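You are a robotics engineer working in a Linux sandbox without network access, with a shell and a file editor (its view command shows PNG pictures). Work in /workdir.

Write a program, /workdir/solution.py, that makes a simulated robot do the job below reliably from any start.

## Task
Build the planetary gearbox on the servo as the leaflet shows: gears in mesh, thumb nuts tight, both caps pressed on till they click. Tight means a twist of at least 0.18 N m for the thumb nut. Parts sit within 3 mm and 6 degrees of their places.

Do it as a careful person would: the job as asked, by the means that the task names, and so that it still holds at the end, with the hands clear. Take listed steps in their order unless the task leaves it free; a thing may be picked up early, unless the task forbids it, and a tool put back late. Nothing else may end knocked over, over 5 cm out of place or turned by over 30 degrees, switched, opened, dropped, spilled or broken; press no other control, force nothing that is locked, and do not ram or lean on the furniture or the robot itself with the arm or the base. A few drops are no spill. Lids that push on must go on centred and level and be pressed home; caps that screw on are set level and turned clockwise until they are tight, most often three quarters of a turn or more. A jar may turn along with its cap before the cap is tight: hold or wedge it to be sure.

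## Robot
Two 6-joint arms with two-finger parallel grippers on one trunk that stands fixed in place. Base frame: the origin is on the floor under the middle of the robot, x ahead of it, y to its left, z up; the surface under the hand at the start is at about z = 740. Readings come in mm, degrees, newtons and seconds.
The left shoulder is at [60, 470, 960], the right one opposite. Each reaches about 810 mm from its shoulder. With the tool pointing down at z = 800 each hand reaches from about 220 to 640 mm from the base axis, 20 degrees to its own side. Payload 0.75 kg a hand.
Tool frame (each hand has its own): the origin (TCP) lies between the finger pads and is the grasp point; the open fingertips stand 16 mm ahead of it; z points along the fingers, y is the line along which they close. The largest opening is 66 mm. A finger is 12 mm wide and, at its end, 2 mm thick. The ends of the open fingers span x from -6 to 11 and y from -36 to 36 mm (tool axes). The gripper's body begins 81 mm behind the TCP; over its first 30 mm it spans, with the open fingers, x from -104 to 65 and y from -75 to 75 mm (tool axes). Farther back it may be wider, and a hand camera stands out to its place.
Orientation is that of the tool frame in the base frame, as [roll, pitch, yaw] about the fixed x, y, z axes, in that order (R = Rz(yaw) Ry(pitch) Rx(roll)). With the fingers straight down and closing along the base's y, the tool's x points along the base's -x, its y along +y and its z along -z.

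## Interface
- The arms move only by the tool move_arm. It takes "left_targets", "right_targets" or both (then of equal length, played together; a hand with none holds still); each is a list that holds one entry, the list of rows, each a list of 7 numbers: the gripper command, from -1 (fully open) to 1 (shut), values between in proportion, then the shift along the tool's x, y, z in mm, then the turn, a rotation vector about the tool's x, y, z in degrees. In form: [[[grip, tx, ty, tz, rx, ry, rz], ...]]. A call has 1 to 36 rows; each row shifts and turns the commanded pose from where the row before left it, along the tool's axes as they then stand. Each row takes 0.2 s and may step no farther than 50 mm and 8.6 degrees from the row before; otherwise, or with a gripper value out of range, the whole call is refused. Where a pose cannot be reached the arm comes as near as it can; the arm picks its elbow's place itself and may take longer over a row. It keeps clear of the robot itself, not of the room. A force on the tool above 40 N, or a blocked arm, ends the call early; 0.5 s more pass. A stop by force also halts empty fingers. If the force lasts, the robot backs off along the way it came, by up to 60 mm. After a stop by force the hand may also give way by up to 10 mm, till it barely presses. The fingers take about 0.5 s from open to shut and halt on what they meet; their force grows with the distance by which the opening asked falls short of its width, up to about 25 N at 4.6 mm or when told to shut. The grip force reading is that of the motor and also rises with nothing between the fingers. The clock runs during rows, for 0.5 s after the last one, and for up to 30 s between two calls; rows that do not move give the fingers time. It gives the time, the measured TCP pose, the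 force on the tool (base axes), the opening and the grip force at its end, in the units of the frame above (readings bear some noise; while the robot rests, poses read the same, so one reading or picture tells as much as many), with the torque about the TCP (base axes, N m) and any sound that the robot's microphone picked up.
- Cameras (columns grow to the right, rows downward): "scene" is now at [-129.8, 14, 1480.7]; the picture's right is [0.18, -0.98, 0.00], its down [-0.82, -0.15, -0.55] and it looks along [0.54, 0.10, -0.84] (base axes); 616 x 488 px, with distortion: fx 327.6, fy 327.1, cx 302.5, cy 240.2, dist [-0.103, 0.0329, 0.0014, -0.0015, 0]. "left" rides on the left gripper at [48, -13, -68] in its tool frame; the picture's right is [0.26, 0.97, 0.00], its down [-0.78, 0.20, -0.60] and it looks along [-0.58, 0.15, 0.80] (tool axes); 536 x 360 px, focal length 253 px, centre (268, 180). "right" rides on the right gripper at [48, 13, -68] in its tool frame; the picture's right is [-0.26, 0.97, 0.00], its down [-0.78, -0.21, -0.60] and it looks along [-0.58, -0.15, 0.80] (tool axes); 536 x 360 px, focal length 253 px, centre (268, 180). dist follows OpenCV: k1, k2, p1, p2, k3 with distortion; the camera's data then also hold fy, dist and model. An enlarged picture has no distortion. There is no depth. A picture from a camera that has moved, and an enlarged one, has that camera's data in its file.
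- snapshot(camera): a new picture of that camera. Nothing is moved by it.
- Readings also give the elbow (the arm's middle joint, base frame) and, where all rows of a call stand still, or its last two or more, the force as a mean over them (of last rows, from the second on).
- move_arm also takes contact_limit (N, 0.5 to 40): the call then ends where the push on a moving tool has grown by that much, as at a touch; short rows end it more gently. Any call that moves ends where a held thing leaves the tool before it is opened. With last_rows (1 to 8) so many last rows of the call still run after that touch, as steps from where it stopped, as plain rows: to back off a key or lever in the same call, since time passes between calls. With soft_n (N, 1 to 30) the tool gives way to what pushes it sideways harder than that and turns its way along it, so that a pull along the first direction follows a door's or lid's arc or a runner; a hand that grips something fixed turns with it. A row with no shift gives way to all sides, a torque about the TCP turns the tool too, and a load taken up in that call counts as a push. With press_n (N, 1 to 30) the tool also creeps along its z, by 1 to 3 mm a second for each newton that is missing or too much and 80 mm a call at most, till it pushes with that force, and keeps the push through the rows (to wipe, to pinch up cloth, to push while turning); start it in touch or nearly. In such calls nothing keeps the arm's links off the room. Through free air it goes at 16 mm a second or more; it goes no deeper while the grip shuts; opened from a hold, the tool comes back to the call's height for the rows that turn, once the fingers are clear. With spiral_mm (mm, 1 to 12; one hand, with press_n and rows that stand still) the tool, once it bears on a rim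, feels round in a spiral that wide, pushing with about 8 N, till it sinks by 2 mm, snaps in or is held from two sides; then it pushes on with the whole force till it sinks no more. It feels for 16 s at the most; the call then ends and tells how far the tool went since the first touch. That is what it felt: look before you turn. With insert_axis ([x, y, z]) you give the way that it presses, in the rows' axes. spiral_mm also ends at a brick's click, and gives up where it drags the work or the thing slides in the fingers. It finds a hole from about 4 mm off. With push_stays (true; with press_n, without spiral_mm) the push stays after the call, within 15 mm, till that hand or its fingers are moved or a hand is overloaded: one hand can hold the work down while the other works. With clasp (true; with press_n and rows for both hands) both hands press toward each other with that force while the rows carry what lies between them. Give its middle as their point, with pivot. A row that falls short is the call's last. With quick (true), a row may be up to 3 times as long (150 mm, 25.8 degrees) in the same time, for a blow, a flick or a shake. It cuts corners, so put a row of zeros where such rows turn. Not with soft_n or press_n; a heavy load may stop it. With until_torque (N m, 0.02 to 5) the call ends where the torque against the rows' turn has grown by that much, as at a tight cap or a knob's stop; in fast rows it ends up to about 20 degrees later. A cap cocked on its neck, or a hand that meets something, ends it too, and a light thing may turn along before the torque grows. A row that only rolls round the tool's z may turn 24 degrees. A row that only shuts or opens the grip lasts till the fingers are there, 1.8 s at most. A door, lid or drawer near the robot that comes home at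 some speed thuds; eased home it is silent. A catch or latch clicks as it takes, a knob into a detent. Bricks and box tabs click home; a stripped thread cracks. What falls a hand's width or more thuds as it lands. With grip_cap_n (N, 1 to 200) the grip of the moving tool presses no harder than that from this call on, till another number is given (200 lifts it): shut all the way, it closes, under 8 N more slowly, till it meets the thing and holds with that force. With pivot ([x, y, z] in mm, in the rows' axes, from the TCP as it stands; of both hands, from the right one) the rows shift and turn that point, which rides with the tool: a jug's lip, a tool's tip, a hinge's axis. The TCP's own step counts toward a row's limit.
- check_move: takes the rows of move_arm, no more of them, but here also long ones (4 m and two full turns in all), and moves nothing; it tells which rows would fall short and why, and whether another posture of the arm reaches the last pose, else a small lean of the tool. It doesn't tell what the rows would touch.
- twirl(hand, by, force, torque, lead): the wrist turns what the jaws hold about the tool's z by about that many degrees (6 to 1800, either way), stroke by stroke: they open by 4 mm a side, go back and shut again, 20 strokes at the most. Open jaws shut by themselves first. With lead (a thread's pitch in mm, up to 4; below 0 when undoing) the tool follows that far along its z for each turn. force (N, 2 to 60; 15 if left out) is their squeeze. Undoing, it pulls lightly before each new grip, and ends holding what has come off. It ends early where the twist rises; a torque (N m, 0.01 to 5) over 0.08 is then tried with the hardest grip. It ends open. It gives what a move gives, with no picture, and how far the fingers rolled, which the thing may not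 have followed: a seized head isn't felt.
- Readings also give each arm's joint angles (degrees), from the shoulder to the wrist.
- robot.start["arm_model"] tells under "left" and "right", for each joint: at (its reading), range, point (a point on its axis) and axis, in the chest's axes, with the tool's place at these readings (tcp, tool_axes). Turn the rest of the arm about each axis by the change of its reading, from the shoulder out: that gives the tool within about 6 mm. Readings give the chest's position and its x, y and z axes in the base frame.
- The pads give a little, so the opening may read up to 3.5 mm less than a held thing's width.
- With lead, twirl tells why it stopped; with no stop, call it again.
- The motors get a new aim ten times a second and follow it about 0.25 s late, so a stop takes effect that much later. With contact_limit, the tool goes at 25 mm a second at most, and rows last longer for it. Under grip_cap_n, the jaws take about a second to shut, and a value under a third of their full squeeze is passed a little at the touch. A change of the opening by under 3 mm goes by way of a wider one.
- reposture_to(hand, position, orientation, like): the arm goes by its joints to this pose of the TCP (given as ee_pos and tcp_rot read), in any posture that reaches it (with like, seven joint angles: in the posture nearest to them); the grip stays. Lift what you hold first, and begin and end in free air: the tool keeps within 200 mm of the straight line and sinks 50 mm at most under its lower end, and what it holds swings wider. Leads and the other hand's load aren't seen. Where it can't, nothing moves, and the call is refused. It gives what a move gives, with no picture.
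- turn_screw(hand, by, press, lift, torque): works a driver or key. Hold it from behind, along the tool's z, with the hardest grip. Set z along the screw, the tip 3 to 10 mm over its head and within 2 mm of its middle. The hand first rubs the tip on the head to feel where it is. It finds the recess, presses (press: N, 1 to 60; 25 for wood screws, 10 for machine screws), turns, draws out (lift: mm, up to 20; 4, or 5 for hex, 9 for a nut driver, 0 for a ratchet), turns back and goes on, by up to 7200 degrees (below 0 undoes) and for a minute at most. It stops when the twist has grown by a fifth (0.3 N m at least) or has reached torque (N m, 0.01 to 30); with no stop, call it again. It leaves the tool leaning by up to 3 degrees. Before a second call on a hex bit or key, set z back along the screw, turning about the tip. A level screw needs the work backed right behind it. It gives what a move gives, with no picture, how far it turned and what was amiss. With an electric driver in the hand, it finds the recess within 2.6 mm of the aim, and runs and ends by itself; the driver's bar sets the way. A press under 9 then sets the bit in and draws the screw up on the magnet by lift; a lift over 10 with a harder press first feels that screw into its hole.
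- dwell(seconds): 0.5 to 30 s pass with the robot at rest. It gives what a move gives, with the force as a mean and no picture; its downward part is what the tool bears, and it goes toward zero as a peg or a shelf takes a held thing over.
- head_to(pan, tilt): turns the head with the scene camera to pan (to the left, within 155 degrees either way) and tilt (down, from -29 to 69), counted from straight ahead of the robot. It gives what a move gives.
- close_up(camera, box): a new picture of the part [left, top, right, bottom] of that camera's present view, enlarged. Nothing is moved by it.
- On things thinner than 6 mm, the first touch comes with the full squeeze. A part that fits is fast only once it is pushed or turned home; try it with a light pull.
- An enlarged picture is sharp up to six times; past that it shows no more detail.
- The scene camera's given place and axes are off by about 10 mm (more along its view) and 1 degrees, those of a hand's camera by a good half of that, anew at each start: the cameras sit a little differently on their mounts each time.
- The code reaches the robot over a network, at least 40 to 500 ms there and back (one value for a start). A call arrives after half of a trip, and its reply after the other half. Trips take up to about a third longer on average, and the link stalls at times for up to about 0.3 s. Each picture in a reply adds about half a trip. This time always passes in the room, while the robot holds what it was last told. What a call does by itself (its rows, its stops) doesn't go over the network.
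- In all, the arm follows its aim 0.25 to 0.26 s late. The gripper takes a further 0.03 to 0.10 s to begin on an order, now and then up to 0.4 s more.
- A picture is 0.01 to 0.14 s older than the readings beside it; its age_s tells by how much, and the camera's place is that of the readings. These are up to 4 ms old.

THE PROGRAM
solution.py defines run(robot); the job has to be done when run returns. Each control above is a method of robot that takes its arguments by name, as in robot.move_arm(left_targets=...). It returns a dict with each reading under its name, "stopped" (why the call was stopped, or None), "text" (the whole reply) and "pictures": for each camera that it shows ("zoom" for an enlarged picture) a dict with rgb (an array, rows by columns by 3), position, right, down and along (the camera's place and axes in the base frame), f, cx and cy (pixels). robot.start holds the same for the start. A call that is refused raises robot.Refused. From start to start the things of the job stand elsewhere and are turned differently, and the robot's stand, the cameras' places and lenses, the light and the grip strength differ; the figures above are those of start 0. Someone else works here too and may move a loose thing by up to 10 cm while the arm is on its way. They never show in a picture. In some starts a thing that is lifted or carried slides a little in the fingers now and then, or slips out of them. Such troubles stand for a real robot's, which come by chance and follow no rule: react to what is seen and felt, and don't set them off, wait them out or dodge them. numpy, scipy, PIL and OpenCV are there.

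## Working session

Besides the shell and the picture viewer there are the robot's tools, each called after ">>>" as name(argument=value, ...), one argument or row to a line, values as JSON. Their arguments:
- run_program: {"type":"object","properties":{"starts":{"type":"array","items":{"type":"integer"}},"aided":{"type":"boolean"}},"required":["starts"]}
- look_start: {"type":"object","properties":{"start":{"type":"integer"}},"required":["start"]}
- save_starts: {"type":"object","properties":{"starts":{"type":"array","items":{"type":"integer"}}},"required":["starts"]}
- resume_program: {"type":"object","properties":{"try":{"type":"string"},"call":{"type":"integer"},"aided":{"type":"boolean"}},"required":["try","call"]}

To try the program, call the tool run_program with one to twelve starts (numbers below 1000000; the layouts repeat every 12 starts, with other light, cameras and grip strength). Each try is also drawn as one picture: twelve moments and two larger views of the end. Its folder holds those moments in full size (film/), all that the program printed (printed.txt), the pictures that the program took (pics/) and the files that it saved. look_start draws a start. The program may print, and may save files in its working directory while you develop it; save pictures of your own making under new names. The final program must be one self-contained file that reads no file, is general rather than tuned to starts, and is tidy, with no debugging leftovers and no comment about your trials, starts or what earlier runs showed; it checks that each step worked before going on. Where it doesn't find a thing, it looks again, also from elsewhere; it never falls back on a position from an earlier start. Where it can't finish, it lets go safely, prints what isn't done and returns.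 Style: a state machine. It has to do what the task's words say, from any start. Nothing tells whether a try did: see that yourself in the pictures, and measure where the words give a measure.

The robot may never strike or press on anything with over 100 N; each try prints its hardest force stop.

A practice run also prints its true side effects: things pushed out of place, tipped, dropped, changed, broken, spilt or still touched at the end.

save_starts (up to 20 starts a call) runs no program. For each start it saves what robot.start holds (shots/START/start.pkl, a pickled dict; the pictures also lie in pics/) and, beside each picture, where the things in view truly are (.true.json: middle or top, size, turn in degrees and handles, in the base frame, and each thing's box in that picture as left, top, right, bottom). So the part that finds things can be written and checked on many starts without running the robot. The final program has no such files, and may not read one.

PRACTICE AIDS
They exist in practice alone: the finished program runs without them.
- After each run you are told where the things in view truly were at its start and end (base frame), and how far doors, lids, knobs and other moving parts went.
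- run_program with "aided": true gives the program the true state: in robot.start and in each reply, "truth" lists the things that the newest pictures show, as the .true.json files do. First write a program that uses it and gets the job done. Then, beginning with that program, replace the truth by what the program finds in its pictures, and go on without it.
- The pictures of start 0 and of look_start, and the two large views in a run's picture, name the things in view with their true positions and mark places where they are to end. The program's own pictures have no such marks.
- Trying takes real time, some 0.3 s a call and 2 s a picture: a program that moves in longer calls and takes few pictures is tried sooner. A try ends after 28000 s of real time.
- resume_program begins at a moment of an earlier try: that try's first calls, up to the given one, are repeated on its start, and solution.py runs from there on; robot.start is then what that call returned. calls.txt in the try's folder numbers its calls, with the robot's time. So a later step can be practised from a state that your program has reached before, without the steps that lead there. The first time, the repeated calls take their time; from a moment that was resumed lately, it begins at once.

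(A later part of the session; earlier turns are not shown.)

```bash
cd /workdir/dev; cat src/80_cell*
```

```text
# ---------------------------------------------------------------- seeing and handling parts

HEAD_PAN, HEAD_TILT = 10, 50
PARKS = {"left": np.array([330.0, 480.0, 1000.0]), "right": np.array([330.0, -400.0, 1000.0])}
TILES = [(x, y) for x in (350, 620) for y in (380, 100, -180)]


class Load:
    """A part in a hand, with its pose in the tool's frame."""

    def __init__(self, kind, pose, width):
        self.kind, self.pose, self.width = kind, pose, width


class Cell:
    """The robot, what it knows of the scene, and the steps that move loose parts about."""

    def __init__(self, robot):
        self.robot = robot
        self.arms = self.left, self.right = Arm(robot, "left"), Arm(robot, "right")
        self.scene = Camera(robot, "scene", robot.start["pictures"]["scene"])
        self.eye = self.servo = self.bench = None
        self.mounted, self.parts, self.ghosts, self.reserved = [], [], [], []

    def missing(self, kind):
        """How many parts of a kind are not yet on the servo."""
        return kind.count - sum(other is kind for other, _ in self.mounted)

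    def likeliest(self, kind):
        """The surest sightings of a kind, no more than there can be loose parts of it."""
        return sorted((part for part in self.parts if part.kind is kind), key=lambda part: -part.score)[:self.missing(kind)]

    def space(self, without=None):
        return Space(self.bench, self.servo, [part for part in self.parts if part is not without])

    # getting to know the scene

    def calibrate(self):
        """Finds the servo, then the errors of cameras and joints from pictures of it and of the fingers."""
        fingers = {}
        for arm in self.arms:
            arm.synchronise()
            sights = []
            for width in (26, OPEN_WIDTH):
                arm.jaws(width)
                view = arm.camera.look(arm.mount, (0, 0, -6), 14 + 0.3 * width)
                sights.insert(0, (view, Fingers(arm.width)))
            fingers[arm] = fit_fingers(sights, arm.mount)
            log("fingers", fingers[arm].score)  #D
            arm.move(arm.stance(PARKS[arm.side]))
        self.robot.head_to(pan=HEAD_PAN, tilt=HEAD_TILT)
        self.eye = camera_pose(self.robot.snapshot(camera="scene")["pictures"]["scene"])
        shape = servo_shape()
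        view, close, fit = self.find_servo(TABLE_HEIGHT + BOARD_THICKNESS, 20)
        servo = self.eye @ fit.pose
        self.scene.grey = view.grey = plate_colour(close, servo)
        calibration = Calibration(self.arms, self.eye, frame(servo[:3, 3], rot("z", bearing(servo[:3, 0]))), fit)
        for arm in self.arms:
            calibration.add_fingers(arm, fingers[arm])
        calibration.solve()
        for arm in self.arms:
            greys = []
            for pose in viewpoints(arm, calibration.servo[:3, 3] + (0, 0, 55), 7 if arm is self.left else 5):
                arm.move(pose)
                near = arm.look(calibration.servo[:3, 3] + (0, 0, 55), 125)
                seen = [inv(near.eye) @ calibration.servo @ frame(axes=rot("z", yaw)) for yaw in (-4, 0, 4)]
                fit = fit_servo(near, [near.eye @ scaled(pose, factor) for pose in seen for factor in (0.95, 1, 1.05)],
                                shape, doubt([30, 30, 30, 5, 5, 5]), 45)
                log("view", fit.score, fit.share)  #D
                if fit.score > 0.5:
                    calibration.add_servo(arm, arm.joints, fit)
                    greys.append(plate_colour(near, near.eye @ fit.pose))
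            arm.camera.grey = np.median(greys, axis=0)
            arm.move(arm.stance(PARKS[arm.side]))
        misses = calibration.solve()
        log("calibration", misses.round(1), calibration.values[12:], calibration.servo[:3, 3])  #D
        self.eye = view.eye = calibration.eye
        self.servo = calibration.servo
        self.bench = Bench(view, self.servo)

    def find_servo(self, height, slack):
        """Searches the bench for the servo with the scene camera. Returns a wide view, a close one and the fit in that."""
        shape = servo_shape(self.mounted)
        view = self.scene.look(self.eye, (480, 100, height), 400)
        seeds = [frame((x, y, height), rot("z", yaw)) for x in (400, 520, 640) for y in range(-120, 361, 120) for yaw in range(0, 120, 20)]
        servo = self.eye @ fit_servo(view, seeds, shape, doubt([40, 40, 0.4 * slack, 1, 1, 15]), 80).pose
        close = self.scene.look(self.eye, servo[:3, 3] + (0, 0, 45), 120)
        fit = fit_servo(close, [servo @ frame(axes=rot("z", yaw)) for yaw in range(-60, 60, 6)], shape,
                        doubt([40, 40, slack, 0.1 * slack, 0.1 * slack, 10]), 15)
        log("find servo", fit.score, fit.share, (self.eye @ fit.pose)[:3, 3], bearing((self.eye @ fit.pose)[:3, 0]))  #D
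        if fit.score < 0.3:
            raise Trouble("the servo is not to be seen")
        return view, close, fit

    def track_servo(self):
        """Notes where the servo stands, if it has been moved."""
        view = self.scene.look(self.eye, self.servo[:3, 3] + (0, 0, 45), 120)
        self.servo[2, 3] = self.bench.top
        fit = fit_servo(view, [self.servo], servo_shape(self.mounted), doubt([5, 5, 2, 0.5, 0.5, 3]), 5)
        log("track servo", fit.score, fit.share, gap(self.servo, self.eye @ fit.pose))  #D
        if fit.score < 0.45 or norm(gap(self.servo, self.eye @ fit.pose)[:2]) > 5:
            servo = self.eye @ self.find_servo(self.bench.top, 2)[2].pose
            yaw = bearing(self.servo[:3, 0]) + wrap(bearing(servo[:3, 0]) - bearing(self.servo[:3, 0]), 120)
            self.servo = frame((*servo[:2, 3], self.bench.top), rot("z", yaw))

    def park(self, arm):
        if norm(arm.tool[:3, 3] - PARKS[arm.side]) > 40:
            self.travel(arm, arm.stance(PARKS[arm.side]))

    def servo_hull(self):
        top = max([PLATE_TOP] + [z + kind.height for kind, (_, _, z) in self.mounted])
        return place(self.servo, drum((67, 0), (SERVO_RADIUS, 38), (SERVO_RADIUS, top)))

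    def mask_servo(self, view):
        view.blank(place(inv(view.eye), self.servo_hull()), 2)

    def survey(self):
        """Looks over the whole bench for loose parts; those that the servo hides are kept in mind."""
        for arm in self.arms:
            self.park(arm)
        self.track_servo()
        found = []
        for x, y in TILES:
            view = self.scene.look(self.eye, (x, y, self.bench.top), 170)
            self.mask_servo(view)
            found += [part for kind in KINDS if self.missing(kind) for part in spot_parts(view, kind, self.bench)]
        found = sift(self.discount(found), self.eye[:3, 3], 0.2)
        shade = cv2.convexHull(view.pixels(self.servo_hull()).astype(np.float32))
        for old in self.parts:
            again = [part for part in found if part.kind is old.kind and part.apart(old.middle) < 18]
            hidden_by_servo = cv2.pointPolygonTest(shade, view.pixels(old.middle[None])[0].tolist(), True) > -8
            if old.inspected if again else hidden_by_servo:
                found = [part for part in found if part not in again] + [old]
        self.parts = found
        log("survey", *["%s%s %.2f;" % (p.kind.name[:7], p.middle.round(), p.score) for p in self.parts])  #D

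    def discount(self, parts):
        """Lowers the score of parts that a closer look has failed to find before."""
        for part in parts:
            part.score *= 0.6 ** sum(ghost.kind is part.kind and ghost.apart(part.middle) < 12 for ghost in self.ghosts)
        return parts

    def sweep(self, kind):
        """Looks for a part from elsewhere, with the hands' cameras. Tells whether one was found."""
        behind = self.servo[:3, 3] + (110, 0, 0)
        for point in [behind] + [np.array([x, y, self.bench.top]) for x in (320, 500, 660) for y in (420, 220, 20, -180)]:
            arm = min(self.arms, key=lambda arm: arm.distance(point))
            stand = point + np.r_[polar(-max(90, arm.distance(point) - 560), bearing(point - arm.shoulder)), 190]
            self.travel(arm, arm.stance(stand, 10))
            view = arm.look()
            self.mask_servo(view)
            known = [part for part in self.parts if part.kind is not kind]
            found = [part for part in sift(known + self.discount(spot_parts(view, kind, self.bench, True)), view.eye[:3, 3], 0.35) if part.kind is kind]
            shot("sweep", view, [(kind.shape, inv(view.eye) @ part.pose) for part in found])  #D
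            if found:
                self.parts += found
                return True
        return False

    # moving about

    def outline(self, arm):
        """The points of a hand and its load, in the tool's frame."""
        points = hand_points(arm.width)
        return np.vstack([points, place(arm.held.pose, arm.held.kind.hull)]) if arm.held else points

    def travel(self, arm, goal):
        other = self.right if arm is self.left else self.left
        if norm(goal[:3, 3] - PARKS[arm.side]) > 1:
            self.park(other)
        arm.synchronise()
        stops = way(arm, arm.tool, goal, self.space(), self.outline(arm))
        if stops is None:
            raise Trouble("there is no clear way for the hand")
        arm.move(*stops, step=30 if arm.held else 45)

    def withdraw(self, arm):
        """Lifts a hand clear of things, and notes whether its load is still there."""
        if arm.held and abs(arm.width - arm.held.width) > 6:
            arm.held = None
        if not arm.held and arm.width < OPEN_WIDTH - 10:
            arm.jaws(arm.width + 8)
        arm.relax()
        low = place(arm.tool, self.outline(arm))[:, 2].min()
        top = self.bench.top + (112 if norm(arm.tool[:2, 3] - self.servo[:2, 3]) < 100 else 45)
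        if low < top:
            arm.move(arm.within_reach(raised(arm.tool, top - low)), step=8)

    def inspect(self, arm, part):
        """Looks at a part from close by and notes its pose. Tells whether it is there."""
        kind = part.kind
        view = arm.look(part.middle, kind.radius + 28)
        self.mask_servo(view)
        seen = fit_part(view, kind, view.pixels(part.middle[None])[0], self.bench, 20, True)
        shot("part", view, [(kind.shape, inv(view.eye) @ seen.pose)], kind=kind.name, prior=part.pose)  #D
        log("inspect", kind.name, seen.score, "moved", seen.middle - part.middle, "lean", lean(seen.pose), "z", seen.pose[2, 3] - self.bench.top)  #D
        if seen.score > 0.38:
            part.pose = seen.pose if lean(seen.pose) > 3 else levelled(seen.pose)
            part.score, part.inspected = seen.score, True
        return seen.score > 0.38

    def pick(self, grasp):
        """Takes a part and lifts it."""
        arm, part = grasp.arm, grasp.part
        arm.grip = 1 - 2 * grasp.opening / OPEN_WIDTH
        self.travel(arm, grasp.backed(HOVER))
        if not self.inspect(arm, part):
            self.parts.remove(part)
            self.ghosts.append(part)
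            raise Trouble(f"the {part.kind.name} is not where it was seen")
        planned, grasp = grasp, Grasp(arm, part, grasp.yaw, grasp.tilt)
        change = gap(planned.pose, grasp.pose)
        crowded = self.space(part).crowding(grasp.pose, hand_points(grasp.opening)) > planned.cost + 20
        if norm(change[:3]) > 6 or norm(change[3:]) > 5 or crowded or not arm.reaches(grasp.pose, -4) or grasp.waist != planned.waist:
            raise Rethink(f"the {part.kind.name} lies otherwise than it seemed")
        self.close_on(grasp)
        self.parts.remove(part)
        arm.move(arm.within_reach(grasp.backed(HOVER)), step=12)

    def close_on(self, grasp):
        """Goes down over a part and grips it."""
        arm, part = grasp.arm, grasp.part
        depth = place(part.pose, part.kind.hull)[:, 2].max() - place(grasp.pose, FINGERTIP)[2]
        above = arm.within_reach(grasp.backed(depth + 7))
        arm.move(above)
        arm.settle(above, 2, 3)
        arm.move(grasp.pose, step=5, ease=2)
        arm.settle(grasp.pose, 1.0 if part.kind is NUT else 1.4, 1.0)
        arm.jaws(0)
        log("gripped", arm.width, arm.reply[arm.side + "_grasp_force"], gap(grasp.pose, arm.tool))  #D
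        if not -6 < arm.width - grasp.waist < 2:
            arm.jaws(grasp.opening)
            part.inspected = False
            raise Trouble(f"the fingers missed the {part.kind.name}")
        pose = inv(arm.tool) @ part.pose
        pose[1, 3] = (inv(grasp.pose) @ part.pose)[1, 3]
        arm.held = Load(part.kind, pose, arm.width)

    def see_load(self, arm):
        """Measures how the held part sits in the fingers."""
        load = arm.held
        kind = load.kind
        view = arm.look(place(arm.tool @ load.pose, (0, 0, kind.height / 2)), kind.radius + 14)
        grip = frame(place(inv(load.pose), (0, 0, 12)), load.pose[:3, :3].T)
        prior = inv(arm.mount) @ load.pose
        if kind is RING:
            spread, slides = doubt([1.5, 0.5, 0.7, 0.7, 2, 2], grip), [0]
        else:
            spread, slides = doubt([2, 0.5, 2, 1, 3, 3], grip), [-3, 0, 3]
        fit = search(view, kind.shape, [prior @ frame((0, 0, slide)) for slide in slides], spread, 6)[0]
        if fit.score < 0.62:
            slips = [grip @ nudge([0, 0, slide, 0, swing, 0]) @ inv(grip) for slide in range(-3, 13, 3) for swing in range(-40, 41, 8)]
            fit = max(fit, search(view, kind.shape, [prior @ slip for slip in slips], spread, 10, 6)[0], key=lambda fit: fit.evidence)
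        shot("load", view, [(kind.shape, fit.pose)], kind=kind.name, prior=prior, mount=arm.mount, width=arm.width)  #D
        log("load", fit.score, fit.share, "shift", carry_over(inv(grip)) @ gap(prior, fit.pose), "pose", (arm.mount @ fit.pose)[:3, 2:].T.ravel())  #D
        if fit.score < 0.4:
            raise Trouble(f"the {kind.name} does not show in the fingers")
        load.pose = arm.mount @ fit.pose

    def see_servo(self, arm, point, slack=3.0):
        """Measures the servo's pose as this hand's camera sees it near a point of it."""
        view = arm.look(place(self.servo, np.multiply(point, [0.5, 0.5, 0]) + [0, 0, 60]), 70)
        if arm.held:
            for piece in arm.held.kind.pieces[arm.held.kind is COVER:] if arm.held.kind is not RING else ():
                view.blank(place(inv(arm.mount) @ arm.held.pose, piece))
        self.servo[2, 3] = self.bench.top
        shape, spread = servo_shape(self.mounted), doubt([slack, slack, 1, 0.4, 0.4, slack / 2], frame(point))
        fit = fit_servo(view, [self.servo], shape, spread, 2 * slack)
        if fit.score < 0.5:
            turned = [self.servo @ frame(axes=rot("z", yaw)) for yaw in range(-24, 25, 4)]
            fit = max(fit, fit_servo(view, turned, shape, 4 * spread, 25), key=lambda fit: fit.evidence)
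        shot("servo", view, [(shape, fit.pose)], prior=self.servo, mounted=[(k.name, p) for k, p in self.mounted])  #D
        log("servo", fit.score, fit.share, "shift", carry_over(frame(-np.array(point))) @ gap(self.servo, view.eye @ fit.pose))  #D
        if fit.score < 0.36:
            raise Trouble("the servo is not where it was")
        self.servo = levelled(view.eye @ fit.pose @ frame(point)) @ frame(-np.array(point))

    def spots(self, part):
        """Level places in the left arm's reach where a part could stand, and the room that other parts leave there."""
        radius = part.kind.radius + 6 * (lean(part.pose) > OVERTURNED)
        grid = np.array([(x, y, 0.0) for x in range(230, 640, 12) for y in range(-120, 461, 12)])
        grid[:, 2], inland = self.bench.level(grid), self.bench.inland(grid)
        reach = norm(grid[:, :2] - self.left.shoulder[:2], axis=1)
        keep = ((inland > radius + 8) | (inland < -radius - 10)) & (self.bench.clear(grid) > 18 + radius / 2)
        keep &= (reach > 260) & (reach < 562)
        for centre, width in [(self.servo[:3, 3], SERVO_RADIUS + 22)] + self.reserved:
            keep &= norm(grid[:, :2] - centre[:2], axis=1) > width + max(radius, 14) + 4
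        grid = grid[keep]
        rooms = [norm(grid[:, :2] - other.middle[:2], axis=1) - other.kind.radius - radius for other in self.parts if other is not part]
        return grid, np.array(rooms + [np.full(len(grid), 99.0)])

    def landing(self, arm, part, grip, start):
        """The cost and the tool's pose for standing a part, held at the pose `grip`, in a free place; or None."""
        space, (spots, rooms) = self.space(part), self.spots(part)
        spots, room = spots[rooms.min(axis=0) > 10], rooms.min(axis=0)[rooms.min(axis=0) > 10]
        costs = 0.02 * norm(spots - start[:3, 3], axis=1) + 0.25 * np.maximum(36 - room, 0)
        points, roll, foot = hand_points(part.kind.waist + 12), arm.solve(start)[5], footing(part.kind, grip)
        chosen, found = [], []
        for k in np.argsort(costs):
            if len(chosen) < 24 and arm.distance(spots[k]) < 720 and all(norm(spots[k] - spot) > 30 for spot in chosen):
                poses = [frame(spots[k], rot("z", yaw)) @ inv(foot) for yaw in range(0, 360, 15)]
                poses = [(max(awkwardness(arm, pose), awkwardness(arm, backed(pose, HOVER))), pose) for pose in poses]
                poses = [(cost + costs[k] + space.crowding(pose, points) + 0.01 * abs(arm.solve(pose)[5] - roll), pose)
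                         for cost, pose in poses if cost < np.inf]
                found += poses
                chosen += [spots[k]] * bool(poses)
        points = np.vstack([points, place(grip, part.kind.hull)])
        for cost, pose in sorted(found, key=lambda option: option[0])[:30]:
            if cost < WORST_GRASP and way(arm, start, backed(pose, 24), space, points):
                return cost, pose
        return None

    def plan_ferry(self, part):
        """The best grasp, of either arm, with which a part can be stood in a free place."""
        space, best = self.space(part), None
        options = [grasp for arm in self.arms for grasp in grasps(arm, part, space, TILTS)]
        tried = []
        for grasp in sorted(options, key=lambda grasp: grasp.cost):
            if best and grasp.cost + 6 > best[0] or tried.count((grasp.arm, grasp.tilt)) > 1:
                continue
            tried.append((grasp.arm, grasp.tilt))
            landing = self.landing(grasp.arm, part, inv(grasp.pose) @ part.pose, grasp.backed(HOVER))
            if landing and (not best or grasp.cost + landing[0] < best[0]):
                best = grasp.cost + landing[0], grasp
        return best

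    def put_down(self, arm):
        """Stands the held part in a free place."""
        load = arm.held
        part = Part(load.kind, arm.tool @ load.pose)
        landing = self.landing(arm, part, load.pose, arm.tool)
        if not landing:
            raise Trouble(f"there is no place for the {load.kind.name}")
        spot = landing[1] @ footing(load.kind, load.pose)
        log("landing", landing[0], spot[:3, 3], arm.solve(landing[1]))  #D
        self.travel(arm, backed(landing[1], 24))
        self.see_load(arm)
        foot = footing(load.kind, load.pose)
        goal = frame(spot[:3, 3], levelled(arm.tool @ foot)[:3, :3]) @ inv(foot)
        if norm(gap(landing[1], goal)[3:]) > 8:
            raise Rethink(f"the {load.kind.name} has shifted in the fingers")
        arm.move(raised(goal, 6))
        arm.settle(raised(goal, 6), 3, 2, 2)
        arm.move(raised(goal, -2), step=2)
        log("put down", gap(goal, arm.tool), arm.force)  #D
        part.pose = raised(arm.tool, spot[2, 3] - (arm.tool @ foot)[2, 3]) @ load.pose
        part.pose = levelled(part.pose) if lean(part.pose) < 25 else part.pose
        arm.jaws(load.width + 13)
        arm.held = None
        self.parts.append(part)
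        arm.move(arm.within_reach(backed(arm.tool, HOVER)), step=15)
```

```bash
cd /workdir/dev; cat src/85_fit*
```

```text
# ---------------------------------------------------------------- working on the servo

class Seat:
    """Where a part belongs in the servo's frame, and the height of its foot at which it meets what it goes on."""

    def __init__(self, kind, radius, angle, height, entry):
        self.kind, self.radius, self.angle, self.height, self.entry = kind, radius, angle, height, entry

    def point(self, height=None):
        return np.r_[polar(self.radius, self.angle), self.height if height is None else height]


NUT_PITCH, THREAD_START, ROLL_RANGE = 1.0, 84.5, 160.0
TIGHT, IDLE_TWIST = 0.18, 0.03    # N m: what a nut must bear, and what the wrist reads when it turns freely
PINS, STUDS = (0, 120, 240), (60, 180, 300)
SEATS = ([Seat(RING, 0, 0, PLATE_TOP, CARRIER_TOP)]
         + [Seat(BUSH, PIN_CIRCLE, angle, CARRIER_TOP, PIN_TOP) for angle in PINS]
         + [Seat(PLANET, PIN_CIRCLE, angle, 49.5, PIN_TOP) for angle in PINS]
         + [Seat(SUN, 0, 0, 49.3, SHAFT_TOP), Seat(MAGNET, 0, 0, 80.5, SHAFT_TOP)]
         + [Seat(SLEEVE, STUD_CIRCLE, angle, PLATE_TOP, STUD_TOP) for angle in STUDS]
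         + [Seat(COVER, 0, 0, 74.0, STUD_TOP)]
         + [Seat(NUT, STUD_CIRCLE, angle, 78.5, STUD_TOP) for angle in STUDS]
         + [Seat(ENCODER, 0, 0, 85.5, 95.4)])


class Fitter(Cell):
    """The steps that move the servo and put parts on it."""

    def stud_reach(self, centre):
        """How far the left arm must reach for the farthest stud, with the servo at a place."""
        return max(self.left.distance(centre + self.servo[:3, :3] @ np.r_[polar(STUD_CIRCLE, angle), 0]) for angle in STUDS)

    def lane(self, goal):
        """The discs (centre, radius) that must be free of parts for the servo to slide to a goal and be worked on."""
        return [(point, SERVO_RADIUS - 4) for point in np.linspace(self.servo[:3, 3], goal, 5)[1:]] + [(goal, SERVO_RADIUS + 18)]

    def in_the_way(self, discs):
        return [part for kind in KINDS for part in self.likeliest(kind)
                if any(part.apart(centre) < radius + max(kind.radius, 14) for centre, radius in discs)]

    def working_place(self, away_from=None):
        """A place on the board, with few parts in the way, where the left hand reaches all studs from straight above."""
        foot = self.servo[:3, 3]
        goals = [foot + np.r_[polar(length, angle), 0] for length in range(10, 200, 4) for angle in range(0, 360, 5)]
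        goals = [goal for goal in goals if self.bench.inland(goal) > 58 and (500 if away_from else 560) < self.stud_reach(goal) < 574]
        if away_from:
            goals = [goal for goal in goals if away_from.apart(goal) > 130 and (goal - foot) @ (away_from.middle - foot) < 0]
        if not goals:
            raise Trouble("the servo has no place within reach")
        return min(goals, key=lambda goal: norm(goal - foot) + sum(15 + part.kind.radius for part in self.in_the_way(self.lane(goal))))

    def brace_board(self, arm):
        """Presses the board down with the shut fingers, so that it stays where it is."""
        space, points = self.space(), hand_points(0)
        spots = place(self.bench.board, [(x, y, 12) for x in range(-320, 321, 20) for y in range(-320, 321, 20)])
        poses = [arm.stance(spot, tilt) for spot in spots[self.bench.inland(spots) > 20] for tilt in (0, 15)]
        pose = min((pose for pose in poses if arm.reaches(raised(pose, HOVER), 6)),
                   key=lambda pose: 0.05 * arm.distance(pose[:3, 3]) - min(space.gap_to_things(place(pose, points)), 30))
        arm.grip = 1
        self.travel(arm, raised(pose, 20))
        arm.move(raised(pose, -5), step=4)
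        log("brace", pose[:3, 3], arm.tool[:3, 3], arm.force)  #D

    def shift_servo(self, goal):
        """Slides the servo over the board to a new place, by the stoutest post in its middle."""
        height, waist = (98, COVER.waist) if not self.missing(COVER) else (90, SUN.waist) if not self.missing(SUN) else (80, 8)
        arm, helper = self.left, self.right
        arm.grip = 1 - 2 * (waist + 16) / OPEN_WIDTH
        tilt = 15 if max(arm.distance(goal), arm.distance(self.servo[:3, 3])) > 555 else 0
        self.travel(arm, backed(arm.stance(place(self.servo, (0, 0, height)), tilt), 50))
        self.see_servo(arm, (0, 0, height))
        self.brace_board(helper)
        grip = arm.stance(place(self.servo, (0, 0, height)), tilt)
        arm.move(backed(grip, 32))
        arm.settle(backed(grip, 32), 2, 2, 2)
        arm.move(grip, step=8)
        arm.jaws(0)
        start, run = arm.tool, np.r_[goal[:2] - self.servo[:2, 3], 0]
        aim = moved = np.zeros(3)
        while norm(run - moved) > 6 and norm(aim - moved) < 36:
            more = (run - moved) * (1 + 4 / norm(run - moved))
            more *= min(1, 14 / norm(more)) if aim.any() else 1
            path = [arm.solve(frame(aim + more * share + (0, 0, 4)) @ start) for share in np.linspace(0, 1, int(norm(more) / 4) + 2)[1:]]
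            free = arm.follow(path, still=2)
            aim, moved = aim + more, (arm.tool[:3, 3] - start[:3, 3]) * (1, 1, 0)
            log("drag", run, aim, moved, arm.force)  #D
            if not free:
                break
        log("shifted", run, moved, arm.force, truth("servo"), truth("ring"))  #D
        arm.relax()
        self.servo = frame(moved) @ self.servo
        arm.jaws(waist + 16)
        arm.move(backed(arm.tool, 50), step=15)
        helper.move(raised(helper.tool, 40), step=15)
        self.see_servo(arm, (0, 0, height), 8)

    def tool_at(self, arm, seat, yaw, height):
        """The tool's pose that holds the part's foot at a height over its seat, with the camera on the side `yaw`."""
        load = arm.held
        spin = yaw - bearing(inv(load.pose)[:3, 0])
        spin = 120 * round(spin / 120) if load.kind is COVER else spin
        return self.servo @ frame(seat.point(height), rot("z", spin)) @ inv(load.pose)

    def best_yaw(self, arm, seat):
        """The side on which the camera sees the seat well and the fingers pass between the posts."""
        def cost(yaw):
            pose = self.tool_at(arm, seat, yaw, seat.entry + 12)
            if seat.kind is RING:
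                fault = abs(abs(wrap(bearing((inv(self.servo) @ pose)[:3, 3]), 120)) - 37)
            elif seat.kind is NUT:
                fault = 0.05 * abs(wrap(yaw - seat.angle)) + 0.2 * max(0, 80 - arm.solve(pose)[5])
            else:
                fault = 0.2 * abs(wrap(yaw - seat.angle - 180 * (seat.kind is not SLEEVE)) if seat.radius else wrap(yaw, 60))
            return fault + awkwardness(arm, pose)
        return min(range(-180, 180, 5), key=cost)

    def foot(self, arm):
        """Where the held part's foot is, in the servo's frame."""
        return (inv(self.servo) @ arm.tool @ arm.held.pose)[:3, 3]

    def line_up(self, arm, seat):
        """Brings the held part just over its post. Returns the side of the camera."""
        yaw = self.best_yaw(arm, seat)
        clear = max(seat.entry, SHAFT_TOP if seat.kind is RING else 0)
        self.travel(arm, self.tool_at(arm, seat, yaw, clear + (30 if seat.kind is NUT else 16)))
        self.see_load(arm)
        self.see_servo(arm, seat.point(seat.entry))
        for height in sorted({clear + 4, seat.entry + 4}, reverse=True):
            over = self.tool_at(arm, seat, yaw, height)
            arm.move(over, step=5, ease=2)
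            arm.settle(over, 0.8 if height == seat.entry + 4 else 2, 1.8)
        return yaw

    def lower(self, arm, seat, yaw, height, stir=0.0, twist=0.0):
        """Lowers the held part toward a height, then stirs it by so many mm and twists it by so many degrees."""
        start = self.foot(arm)[2]
        poses = [self.tool_at(arm, seat, yaw, z) for z in np.linspace(start, height, int(abs(start - height) / 2) + 2)[1:]]
        for angle in range(30, 721, 30) if stir else ():
            swell = min(angle, 720 - angle, 180) / 180
            poses.append(frame((*polar(stir * swell, angle), 0))
                         @ self.tool_at(arm, seat, yaw + twist * np.sin(np.radians(angle / 2)), height))
        if not arm.follow([arm.solve(pose) for pose in poses], still=2):
            raise Trouble(f"the {seat.kind.name} met something hard")
        log("lower", seat.kind.name, height, stir, "foot", self.foot(arm) - seat.point(0), "lean", lean(arm.tool @ arm.held.pose), arm.force, arm.width)  #D

    def work_down(self, arm, seat, yaw):
        """Lowers the held part by light pushes, and wiggles it where it sticks, till it is down or will go no farther."""
        stuck = 0
        for _ in range(24):
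            before = self.foot(arm)[2]
            if before < seat.height + (1.7 if stuck else 0.5) or arm.clicked or stuck > 3:
                return
            aim = max(before - (6 if stuck else 9), seat.height - 3.5)
            self.lower(arm, seat, yaw, aim, 1.2 * stuck, 8 * stuck * (seat.kind in (PLANET, SUN)))
            stuck = stuck + 1 if self.foot(arm)[2] > aim + 2.5 and (not stuck or self.foot(arm)[2] > before - 2) else 0

    def let_go(self, arm, width):
        arm.jaws(width + 8)
        arm.held = None
        arm.move(arm.within_reach(raised(arm.tool, 40)), step=10)

    def retake(self, arm, seat, height):
        """Grips a part that has stayed at a height on its post, with the hand turned as it is."""
        part = Part(seat.kind, self.servo @ frame(seat.point(height)))
        grasp = Grasp(arm, part, bearing((arm.tool[:3, :3] @ FINGERS_DOWN)[:, 0]), 0)
        arm.jaws(grasp.opening)
        self.close_on(grasp)

    def press_cap(self, arm, seat, height):
        """Pushes a cap home with the shut fingertips, ever harder till it clicks."""
        touch = arm.stance(place(self.servo, seat.point(height + seat.kind.height)) + FINGERTIP) @ frame((-3, 0, 0))
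        arm.grip = 1
        self.travel(arm, raised(touch, 22))
        arm.move(raised(touch, 4), step=6)
        arm.settle(raised(touch, 4), 1.2, 2)
        arm.move(raised(touch, -2), step=2)
        for newtons in range(8, 33, 6):
            if not arm.press(newtons) or arm.clicked:
                break
            log("press", newtons, arm.force, gap(touch, arm.tool))  #D
        arm.relax()
        arm.move(arm.within_reach(raised(touch, 34)), step=10)

    def regrip_nut(self, arm, seat, height, roll):
        """Lets go of the nut on its stud, rolls the hand back to a joint angle and grips it anew, centred by a look."""
        arm.relax()
        arm.jaws(NUT.waist + 10)
        arm.held = None
        arm.roll(arm.joints[5] - roll)
        prior = self.servo @ frame(seat.point(height))
        view = arm.look(place(prior, (0, 0, 7)), 35)
        fit = search(view, NUT.shape, [inv(view.eye) @ prior], doubt([4, 4, 0.6, 0.3, 0.3, 1]), 6)[0]
        shot("nut", view, [(NUT.shape, fit.pose)])  #D
        nut = (view.eye @ fit.pose)[:3, 3]
        log("nut", height, fit.score, nut - prior[:3, 3], truth("servo"), [t for t in truth("nut") if norm(np.subtract(t[1], nut)) < 25])  #D
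        if fit.score < 0.4:
            raise Trouble("the thumb nut does not show on its stud")
        self.servo = frame((nut - prior[:3, 3]) * (1, 1, 0)) @ self.servo
        level = rot("z", bearing((arm.tool[:3, :3] @ FINGERS_DOWN)[:, 0])) @ FINGERS_DOWN
        arm.settle(frame(nut + FINGERTIP + (0, 0, 4), level) @ frame((-0.4, 0, 0)), 1.0, 1.3, 4)
        arm.jaws(0)
        if abs(arm.width - NUT.waist) > 5:
            raise Trouble("the fingers missed the thumb nut")

    def stroke(self, arm, seat, height):
        """Turns the gripped nut as far as the wrist goes. Returns its new height and whether it ran freely."""
        start = arm.joints[5]
        free = arm.roll(start + ROLL_RANGE, 24 if height > seat.height + 1.4 else 10, until_torque=0.12)
        log("stroke", free, start - arm.joints[5], arm.twist, arm.force, arm.width, self.foot(arm) if arm.held else "")  #D
        return max(height - NUT_PITCH * (start - arm.joints[5]) / 360, seat.height), free

    def start_nut(self, arm, seat, yaw, stir):
        """Presses the held nut on its stud and turns it. Returns its height, or None if a light pull lifts it off again."""
        self.lower(arm, seat, yaw, seat.entry - 3, stir)
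        arm.press(4)
        log("pressed", self.foot(arm) - seat.point(0), arm.force)  #D
        height, _ = self.stroke(arm, seat, THREAD_START)
        arm.relax()
        start = arm.tool
        arm.follow([arm.solve(raised(start, rise)) for rise in (2, 4, 6, 7)], still=2, stride=9)
        log("pulled", arm.tool[:3, 3] - start[:3, 3], arm.force)  #D
        return height if arm.tool[2, 3] - start[2, 3] < 3.5 else None

    def run_down(self, arm, seat, height):
        """Turns the nut down its stud, stroke by stroke. Tells whether it met its seat."""
        for _ in range(10):
            self.regrip_nut(arm, seat, height, ROLL_RANGE)
            height, free = self.stroke(arm, seat, height)
            if not free and height < seat.height + 1.5:
                return True
        return False

    def tighten(self, arm, seat):
        """Twists the seated nut with the hardest grip till the fingers slip. Returns the twist that it bore."""
        twists = []
        for roll in (20, 100, -60, 60):
            self.regrip_nut(arm, seat, seat.height, roll)
            readings = []
            for _ in range(3):
                arm.roll(11, 3)
                readings.append(-arm.twist - IDLE_TWIST)
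            twists.append(np.median(readings))
            log("tighten", np.array(readings), arm.force, arm.width)  #D
            if len(twists) > 1 and max(twists) > TIGHT:
                break
        arm.relax()
        return max(twists)

    def see_seated(self, arm, seat):
        """How far over its seat the part shows on its post, or None where it does not show there."""
        self.see_servo(arm, seat.point())
        kind = seat.kind
        view = arm.look(place(self.servo, seat.point(seat.height + kind.height / 2)), kind.radius + 20)
        solids = [(x - seat.point()[0], y - seat.point()[1], radius, bottom, top)
                  for x, y, radius, bottom, top in servo_shape(self.mounted).solids]
        found = []
        for height in np.arange(seat.height - 1.5, seat.entry + 2, 1.5):
            shape = Shape(kind.bodies, kind.blockers + [(x, y, r, low - height, high - height) for x, y, r, low, high in solids],
                          kind.shape.spacing)
            prior = inv(view.eye) @ self.servo @ frame(seat.point(height))
            found.append((refine([(view, shape)], prior, prior, doubt([0.4, 0.4, 1.5, 0.7, 0.7, 0.5]), (3, 2, 1.5, 1)), shape))
        fit, shape = max(found, key=lambda option: option[0].evidence)
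        offset = (inv(self.servo) @ view.eye @ fit.pose)[:3, 3] - seat.point()
        shot("seated", view, [(shape, fit.pose)], kind=kind.name, servo=self.servo)  #D
        log("seated", kind.name, fit.score, fit.evidence, likeness(view, kind, fit.pose), offset, lean(view.eye @ fit.pose))  #D
        return offset[2] if fit.score > 0.45 else None
```

```bash
cd /workdir/dev; cat src/90_job* debug.py build.py
```

```text
# ---------------------------------------------------------------- the job

class Job(Fitter):
    """The state machine. Each state is a method `on_<name>` that returns the name of the next one."""

    def __init__(self, robot):
        super().__init__(robot)
        self.todo = list(SEATS)
        self.faults = []
        self.home = self.goal = self.cramped = self.grasp = self.after_pick = self.yaw = self.height = None
        self.rounds = self.setbacks = self.retries = self.shifts = self.twist = 0

    def run(self, state="calibrate"):
        while state != "end":
            checkpoint(self, state)  #D
            try:
                state = getattr(self, "on_" + state)()
            except Rethink as news:
                log("rethink", news)  #D
                state = "end" if state == "give_up" else "decide"
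            except (Trouble, self.robot.Refused) as trouble:
                log("TROUBLE", trouble)  #D
                self.setbacks += 1
                state = "end" if state == "give_up" else "recover" if self.setbacks < 9 else "give_up"
                if state != "recover":
                    self.faults.append(str(trouble))
        for fault in self.faults + [f"a {seat.kind.name} is not fitted" for seat in self.todo]:
            print("Not done:", fault)

    @property
    def seat(self):
        return self.todo[0]

    def on_calibrate(self):
        self.calibrate()
        self.home = self.servo[:3, 3]
        return "survey"

    def on_survey(self):
        self.survey()
        return "decide"

    def on_decide(self):
        if not self.todo:
            return "finish"
        kind = self.seat.kind
        self.rounds += 1
        if self.rounds > 40:
            self.faults.append(f"the {kind.name} cannot be taken in a useful way")
            return "give_up"
        self.goal = self.servo_goal()
        self.reserved = [] if self.goal is None else self.lane(self.goal)
        for arm in self.arms:
            if arm.held:
                ready = arm is self.left and arm.held.kind is kind and arm.held.pose[2, 2] < -0.96
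                return "line_up" if ready and self.goal is None and self.setbacks % 3 != 2 else "land"
        if self.goal is not None:
            blockers = [part for part in self.in_the_way(self.reserved) if part is not self.cramped]
            return self.ferry(blockers) if blockers else "shift"
        parts = self.likeliest(kind)
        if not parts:
            return "search"
        direct = [grasp for part in parts for grasp in grasps(self.left, part, self.space(part), [0])[:1]]
        if direct and min(grasp.cost for grasp in direct) < 25:
            self.grasp, self.after_pick = min(direct, key=lambda grasp: grasp.cost - 10 * grasp.part.score), "line_up"
            return "pick"
        spots, rooms = self.spots(parts[0])
        if rooms.min(axis=0).max() < 16:
            spot = spots[np.argmin((rooms < 20).sum(axis=0) + 0.002 * norm(spots - parts[0].middle, axis=1))]
            self.reserved = [(spot, kind.radius + 20)]
            return self.ferry([part for part in self.in_the_way(self.reserved) if part is not parts[0]] or parts)
        return self.ferry(parts)

    def servo_goal(self):
        """Where the servo has to be slid before the next seat is filled, or None. For the last one it goes back home."""
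        foot = self.servo[:3, 3]
        if self.cramped:
            return self.working_place(self.cramped)
        if self.seat.kind is not ENCODER:
            return self.working_place() if self.stud_reach(foot) > 586 else None
        inward = np.r_[(self.left.shoulder - self.home)[:2], 0] / self.left.distance(self.home)
        goal = self.home + inward * max(0, self.left.distance(self.home) - 570)
        astray = norm((goal - foot)[:2]) > 15 and self.shifts < 2
        return goal if astray or self.left.distance(foot) > 586 else None

    def ferry(self, parts):
        """Sets out to move the first of some parts that can be moved, else to make room round one of them."""
        neighbours = [other for part in parts for other in self.in_the_way([(part.middle, part.kind.radius + 22)]) if other not in parts]
        for part in parts + neighbours:
            plan = self.plan_ferry(part)
            if plan:
                self.grasp, self.after_pick = plan[1], "land"
                return "pick"
            if part.apart(self.servo[:3, 3]) < 122 and not self.cramped:
                self.cramped = part
                return "decide"
        self.ghosts.append(parts[0])
        self.cramped = None
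        raise Trouble(f"the {parts[0].kind.name} cannot be brought within reach")

    def on_search(self):
        self.survey()
        if not any(part.kind is self.seat.kind for part in self.parts) and not self.sweep(self.seat.kind):
            raise Trouble(f"no {self.seat.kind.name} is to be seen")
        return "decide"

    def on_shift(self):
        self.shifts += 1
        self.cramped = None
        self.shift_servo(self.goal)
        return "survey"

    def on_pick(self):
        log("grasp", self.grasp.arm.side, self.grasp.part.kind.name, self.grasp.part.middle, self.grasp.yaw, self.grasp.tilt, self.grasp.cost, self.after_pick)  #D
        self.pick(self.grasp)
        return self.after_pick

    def on_land(self):
        self.put_down(self.left if self.left.held else self.right)
        return "decide"

    def on_line_up(self):
        self.left.clicked = False
        self.yaw = self.line_up(self.left, self.seat)
        return "start_nut" if self.seat.kind is NUT else "lower"

    def on_lower(self):
        arm, seat = self.left, self.seat
        self.work_down(arm, seat, self.yaw)
        if self.foot(arm)[2] > max(seat.entry - 4, seat.height + 2.5):
            raise Trouble(f"the {seat.kind.name} does not go on")
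        self.let_go(arm, seat.kind.waist)
        return "check"

    def on_start_nut(self):
        self.height = self.start_nut(self.left, self.seat, self.yaw, 1.5 * bool(self.setbacks))
        if self.height is None:
            raise Trouble("the thumb nut does not catch its thread")
        return "screw"

    def on_screw(self):
        arm, seat = self.left, self.seat
        self.twist = self.tighten(arm, seat) if self.run_down(arm, seat, self.height) else 0
        self.let_go(arm, NUT.waist)
        return "check"

    def on_check(self):
        arm, seat = self.left, self.seat
        rise = self.see_seated(arm, seat)
        log(truth("servo"), truth(seat.kind.name))  #D
        if rise is None:
            raise Trouble(f"the {seat.kind.name} is not on its post")
        self.height = seat.height + rise
        capped = seat.kind in (MAGNET, ENCODER)
        if rise > 2 and not (capped and arm.clicked) or capped and not arm.clicked or seat.kind is NUT and self.twist < TIGHT:
            self.retries += 1
            if self.retries < 4:
                return "press" if capped and rise < 7 else "retake"
            self.faults.append(f"a {seat.kind.name} may not be home")
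        self.mounted.append((seat.kind, seat.point()))
        self.todo.pop(0)
        self.rounds = self.setbacks = self.retries = self.shifts = 0
        return "decide"

    def on_retake(self):
        self.retake(self.left, self.seat, self.height)
        return "screw" if self.seat.kind is NUT else "lower"

    def on_press(self):
        self.press_cap(self.left, self.seat, self.height)
        return "check"

    def on_recover(self):
        """Gets both hands clear, keeping hold of a part that is still in the fingers."""
        if self.bench is None:
            return "calibrate"
        self.cramped = None
        for arm in self.arms:
            self.withdraw(arm)
        return "survey"

    def on_finish(self):
        for arm in self.arms:
            self.park(arm)
        return "end"

    def on_give_up(self):
        for arm in self.arms if self.bench else ():
            self.withdraw(arm)
            if arm.held:
                self.put_down(arm)
            self.park(arm)
        return "end"


def run(robot):
    Job(robot).run()
import time as _time, pickle as _pickle, traceback as _tb, os as _os
np.set_printoptions(precision=2, suppress=True, linewidth=220)
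_D = dict(t0=_time.time(), t=0.0, n=0, log=None, pics=[], truth=None, k=0)
def log(*a):
    s = '%4d %6.1f ' % (_D['n'], _D['t']) + ' '.join(('%.2f' % x) if isinstance(x, (float, np.floating)) else str(x) for x in a)
    if _D['log'] is None: print(s)
    else: _D['log'].write(s + '\n'); _D['log'].flush()
def overlay(view, items, sc=1):
    im = cv2.resize(np.ascontiguousarray(view.rgb[:, :, ::-1]), None, fx=sc, fy=sc, interpolation=cv2.INTER_CUBIC)
    for k, (shape, pose) in enumerate(items):
        px = view.trace(shape, pose)[1]
        for u in ((px[view.usable(px)] + .5) * sc - .5).round().astype(int):
            im[u[1], u[0]] = [(255, 0, 255), (0, 255, 0), (255, 255, 0)][k % 3]
    return im
def shot(tag, view, items=(), **extra):
    if _D['log'] is None: return
    _os.makedirs('dbg', exist_ok=True); _D['k'] += 1
    name = 'dbg/%04d_%s' % (_D['n'], tag.replace(' ', '_'))
    im = overlay(view, items); cv2.putText(im, name[4:], (4, 14), 0, .5, (0, 255, 255), 1); cv2.imwrite(name + '.jpg', im, [1, 92])
    _pickle.dump(dict(png=cv2.imencode('.png', view.rgb)[1], f=view.f, centre=view.centre, free=np.packbits(view.free), eye=getattr(view, 'eye', None), poses=[p for s, p in items], **extra), open(name + '.pkl', 'wb'))
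class _Spy:
    def __init__(s, r): s._r = r; s.start = r.start; s.Refused = r.Refused; _D['truth'] = r.start.get('truth'); s._f = open('replies.txt', 'w')
    def __getattr__(s, name):
        def call(**k):
            _D['n'] += 1
            if _D['n'] > _D.get('max', 1450) or _time.time() - _D['t0'] > 9000: raise RuntimeError('guard')
            try: r = getattr(s._r, name)(**k)
            except s._r.Refused as e:
                log('REFUSED', name, e); _D['n'] -= 1; raise
            _D['t'] = r.get('time_s', _D['t'])
            if r.get('truth'): _D['truth'] = r['truth']
            odd = [l for l in r['text'].replace(' | ', '\n').splitlines() if 'stops so far' not in l and not l.startswith(('stops so far', 'time_s', 'left_', 'right_', 'chest', 'head pan', 'left joints', 'right joints', 'taken')) and 'it has an f' not in l]
            if odd: log('  >>', name, ' | '.join(odd))
            s._f.write('%d %s %s\n%s\n' % (_D['n'], name, {a: (np.round(b, 2).tolist() if 'targets' in a else b) for a, b in k.items()}, r['text'])); s._f.flush()
            return r
        return call
class _P(_pickle.Pickler):
    def persistent_id(s, o):
        if isinstance(o, _Spy): return '_robot'
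        if isinstance(o, Seat): return SEATS.index(o)
        if isinstance(o, (type, Kind)):
            for k, v in globals().items():
                if v is o and (isinstance(o, Kind) or o.__module__ == Kind.__module__): return k
class _U(_pickle.Unpickler):
    def persistent_load(s, k): return SEATS[k] if isinstance(k, int) else _D.get('robot') if k == '_robot' else globals().get(k, Job)
def checkpoint(job, tag):
    if _D['log'] is None: return
    _os.makedirs('ck', exist_ok=True); log('==', tag)
    if _os.path.exists('ck/%d.pkl' % _D['n']): return
    _P(open('ck/%d.pkl' % _D['n'], 'wb')).dump((job, tag, _D['n']))
def restore(robot=None, path=None):
    _D['robot'] = robot
    job, tag, _D['n'] = _U(open(path or open('/workdir/dev/resume.txt').read().strip(), 'rb')).load()
    return job, tag
def truth(name=''):
    return [(t['name'][:9], t['centre'], t['tilt'], t['yaw']) for t in _D['truth'] or [] if name in t['name']]
def wrap_run(inner):
    def outer(robot):
        _D['log'] = open('log.txt', 'w'); t0 = _time.time(); c0 = _time.process_time()
        try: inner(_Spy(robot))
        except Exception:
            log(_tb.format_exc()); print(_tb.format_exc()[-700:])
        log('real %.0f s, cpu %.0f s' % (_time.time() - t0, _time.process_time() - c0))
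    return outer
import sys,glob,re
mode=sys.argv[1] if len(sys.argv)>1 else 'debug'
out=[]
for f in sorted(glob.glob('/workdir/dev/src/*.py')):
    out.append(open(f).read().strip('\n'))
s='\n\n\n'.join(out)+'\n'
if mode=='final':
    s=''.join(l for l in s.splitlines(True) if not l.rstrip().endswith('#D'))
else:
    s+='\n\n'+open('/workdir/dev/debug.py').read()
    if mode=='exp': s+='\n\n'+open(f'/workdir/dev/exp/{sys.argv[2]}.py').read()
    s+='\nrun=wrap_run(run)\n' if mode!='lib' else ''
compile(s,'solution.py','exec')
open('/workdir/dev/lib.py' if mode=='lib' else '/workdir/solution.py','w').write(s)
print(mode,len(s.splitlines()),'lines')
```

```bash
cd /workdir/dev; cat t_board.py; echo ------; cat t_sur.py; echo ------; cat t_nutcol.py; echo -----; cat sub.py lg.sh dm.py; ls ../runs | tr '\n' ' '; ls ../shots 2>/dev/null | tr '\n' ' '
```

```text
import sys,json,glob
from lib import *
from mont import mont
def wide(run):
    c=restore(None,sorted(glob.glob(f'/workdir/runs/{run}/ck/*.pkl'),key=lambda f:int(f.split('/')[-1][:-4]))[1])[0]
    for f in sorted(glob.glob(f'/workdir/runs/{run}/pics/*_zoom.json')):
        j=json.load(open(f))
        if j['position'][2]>1300:
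            rgb=cv2.imread(f[:-4]+'png')[:,:,::-1].copy()
            return c,View(dict(rgb=rgb,f=j['f'],cx=j['cx'],cy=j['cy']),c.eye,c.scene.grey)
if __name__=='__main__':
    ims=[]
    for run in sys.argv[1:]:
        c,v=wide(run); ims.append(v.rgb[:,:,::-1].copy())
        m=v.coloured(BOARD_COLOUR)*(1-v.coloured(NUT.colour)); ims.append(np.dstack([m*255,v.coloured(TABLE_COLOUR)*255,v.coloured(NUT.colour)*255]))
    mont(ims,2,scale=1)
------
from t_col import *
def views(d,st):
    H=C[st]['head']; P=C[st]['servo']; V=[View(p,H,None) for p in d['scene'][1:]]
    px=V[0].pixels(place(P,drum((56,44),(60,44),(69,44)))).round().astype(int); grey=np.median(V[0].rgb[px[:,1],px[:,0]],0)
    for v in V: v.grey=grey; v.blank(place(inv(H)@P,drum((67,0),(74,38),(74,44))),2)
    return V,P
if __name__=='__main__':
  ims=[]; OUT={}
  for st in range(12):
    d=load(st); V,P=views(d,st); t0=time.time(); B=Bench(V[0],P); al=[p for v in V[1:] for k in KINDS for p in spot_parts(v,k,B)]; parts=sift(al,V[0].eye[:3,3]); T=truth(d,st); OUT[st]=(B,parts)
    print(st,'t %.1f'%(time.time()-t0),len(al),len(parts),'board',B.board[:3,3].round(),B.half,'miss',[k.name for k in KINDS if sum(p.kind is k for p in parts)<k.count])
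    s=''
    for p in parts:
        e=[(norm(q-p.middle),t) for k,q,t in T if k is p.kind]; e,t=min(e,key=lambda x:x[0]) if e else (99,None)
        if e>30 and (p.kind is ENCODER or p.score>.75): continue
        if e>30: s+=' [%s %s %.2f lean %d]'%(p.kind.name,p.middle.round(),p.score,lean(p.pose))
        elif e>3 or p.score<.5: s+=' %s %s e%.1f s%.2f lean %d/%d;'%(p.kind.name.split()[0],t['centre'][:2],e,p.score,lean(p.pose),t['tilt'])
    print('   ',s)
    #rej=[p for p in al if not any(p.apart(q.middle)<15 for q in parts)]; print('    rejected',[(p.kind.name,p.middle.round().tolist(),round(float(p.score),2)) for p in sorted(rej,key=lambda p:-p.score)[:3] if p.score>.2])
    im=overlay(V[0],[(p.kind.shape,inv(V[0].eye)@p.pose) for p in parts]); g=B._grid(B.table); m=(np.abs(B.clear(g))<2.1)|(np.abs(B.inland(g))<1)
    px=V[0].pixels(g[m]); px=px[V[0].usable(px)].round().astype(int); im[px[:,1],px[:,0]]=(0,0,255); ims.append(im[20:420])
  mont(ims,4,scale=.8); pickle.dump(OUT,open('sur6.pkl','wb'))
------
from t_sur import *
for st in range(12):
    d=load(st); V,P=views(d,st); v=V[0]; v.coloured(BLACK); H=v._hsv; T=truth(d,st)
    out=[]
    for k,q,t in T:
        if k is NUT:
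            px=v.pixels(q+drum((7,7),(9,7))).round().astype(int); out.append('%.2f/%.2f'%tuple(np.percentile(H[px[:,1],px[:,0],1],[50,85])))
    g=np.array([(x,y,P[2,3]) for x in range(430,660,5) for y in list(range(-170,20,5))+list(range(230,400,5))]); px=v.pixels(g).round().astype(int); w=H[px[:,1],px[:,0]]
    print(st,v.grey,'nut S',out,'wood S',np.percentile(w[:,1],[3,10,50]).round(2),'hue',np.percentile(w[:,0],[5,50,95]).round(),'V',np.percentile(w[:,2],[50]).round(2))
-----
def sub(f,a,b,n=1):
    f='/workdir/dev/src/'+[x for x in __import__('os').listdir('/workdir/dev/src') if x.startswith(f)][0]
    s=open(f).read(); assert s.count(a)>=1,(f,a); assert n==0 or s.count(a)==1,('many',f,a); open(f,'w').write(s.replace(a,b))
def cut(f,a,b,new):
    """replace from the start of a up to (not including) b; b=None -> end"""
    f='/workdir/dev/src/'+[x for x in __import__('os').listdir('/workdir/dev/src') if x.startswith(f)][0]
    s=open(f).read(); i=s.index(a); j=len(s) if b is None else s.index(b,i+1); open(f,'w').write(s[:i]+new+s[j:])
#!/bin/bash
# lg.sh RUN [from call] [extra pattern to drop]
awk -v a=${2:-0} '$1+0>=a || $1!~/^[0-9]+$/' /workdir/runs/$1/log.txt | grep -v "settle\|==${3:+\\|$3}" | cut -c1-${W:-190}
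import sys,glob
from mont import *
fs=[f for a in sys.argv[3:] for f in sorted(glob.glob('/workdir/runs/'+a))]; print(len(fs))
mont([cv2.imread(f) for f in fs[:30]],int(sys.argv[1]),scale=float(sys.argv[2]))
002_start0 003_start0 004_start0 004_start5 004_start9 005_start0 005_start5 005_start9 006_start0 006_start1 006_start10 006_start11 006_start2 006_start3 006_start4 006_start5 006_start6 006_start7 006_start8 006_start9 007_start0 007_start3 008_start0 009_start0 010_start0 011_start0 012_start0 013_start0 014_start0 015_start0 016_start0 017_start0 018_start0 019_start0 020_start0 021_start12 021_start13 021_start15 021_start20 022_start2 022_start4 022_start7 0 1 10 11 2 3 4 5 6 7 8 9 
```

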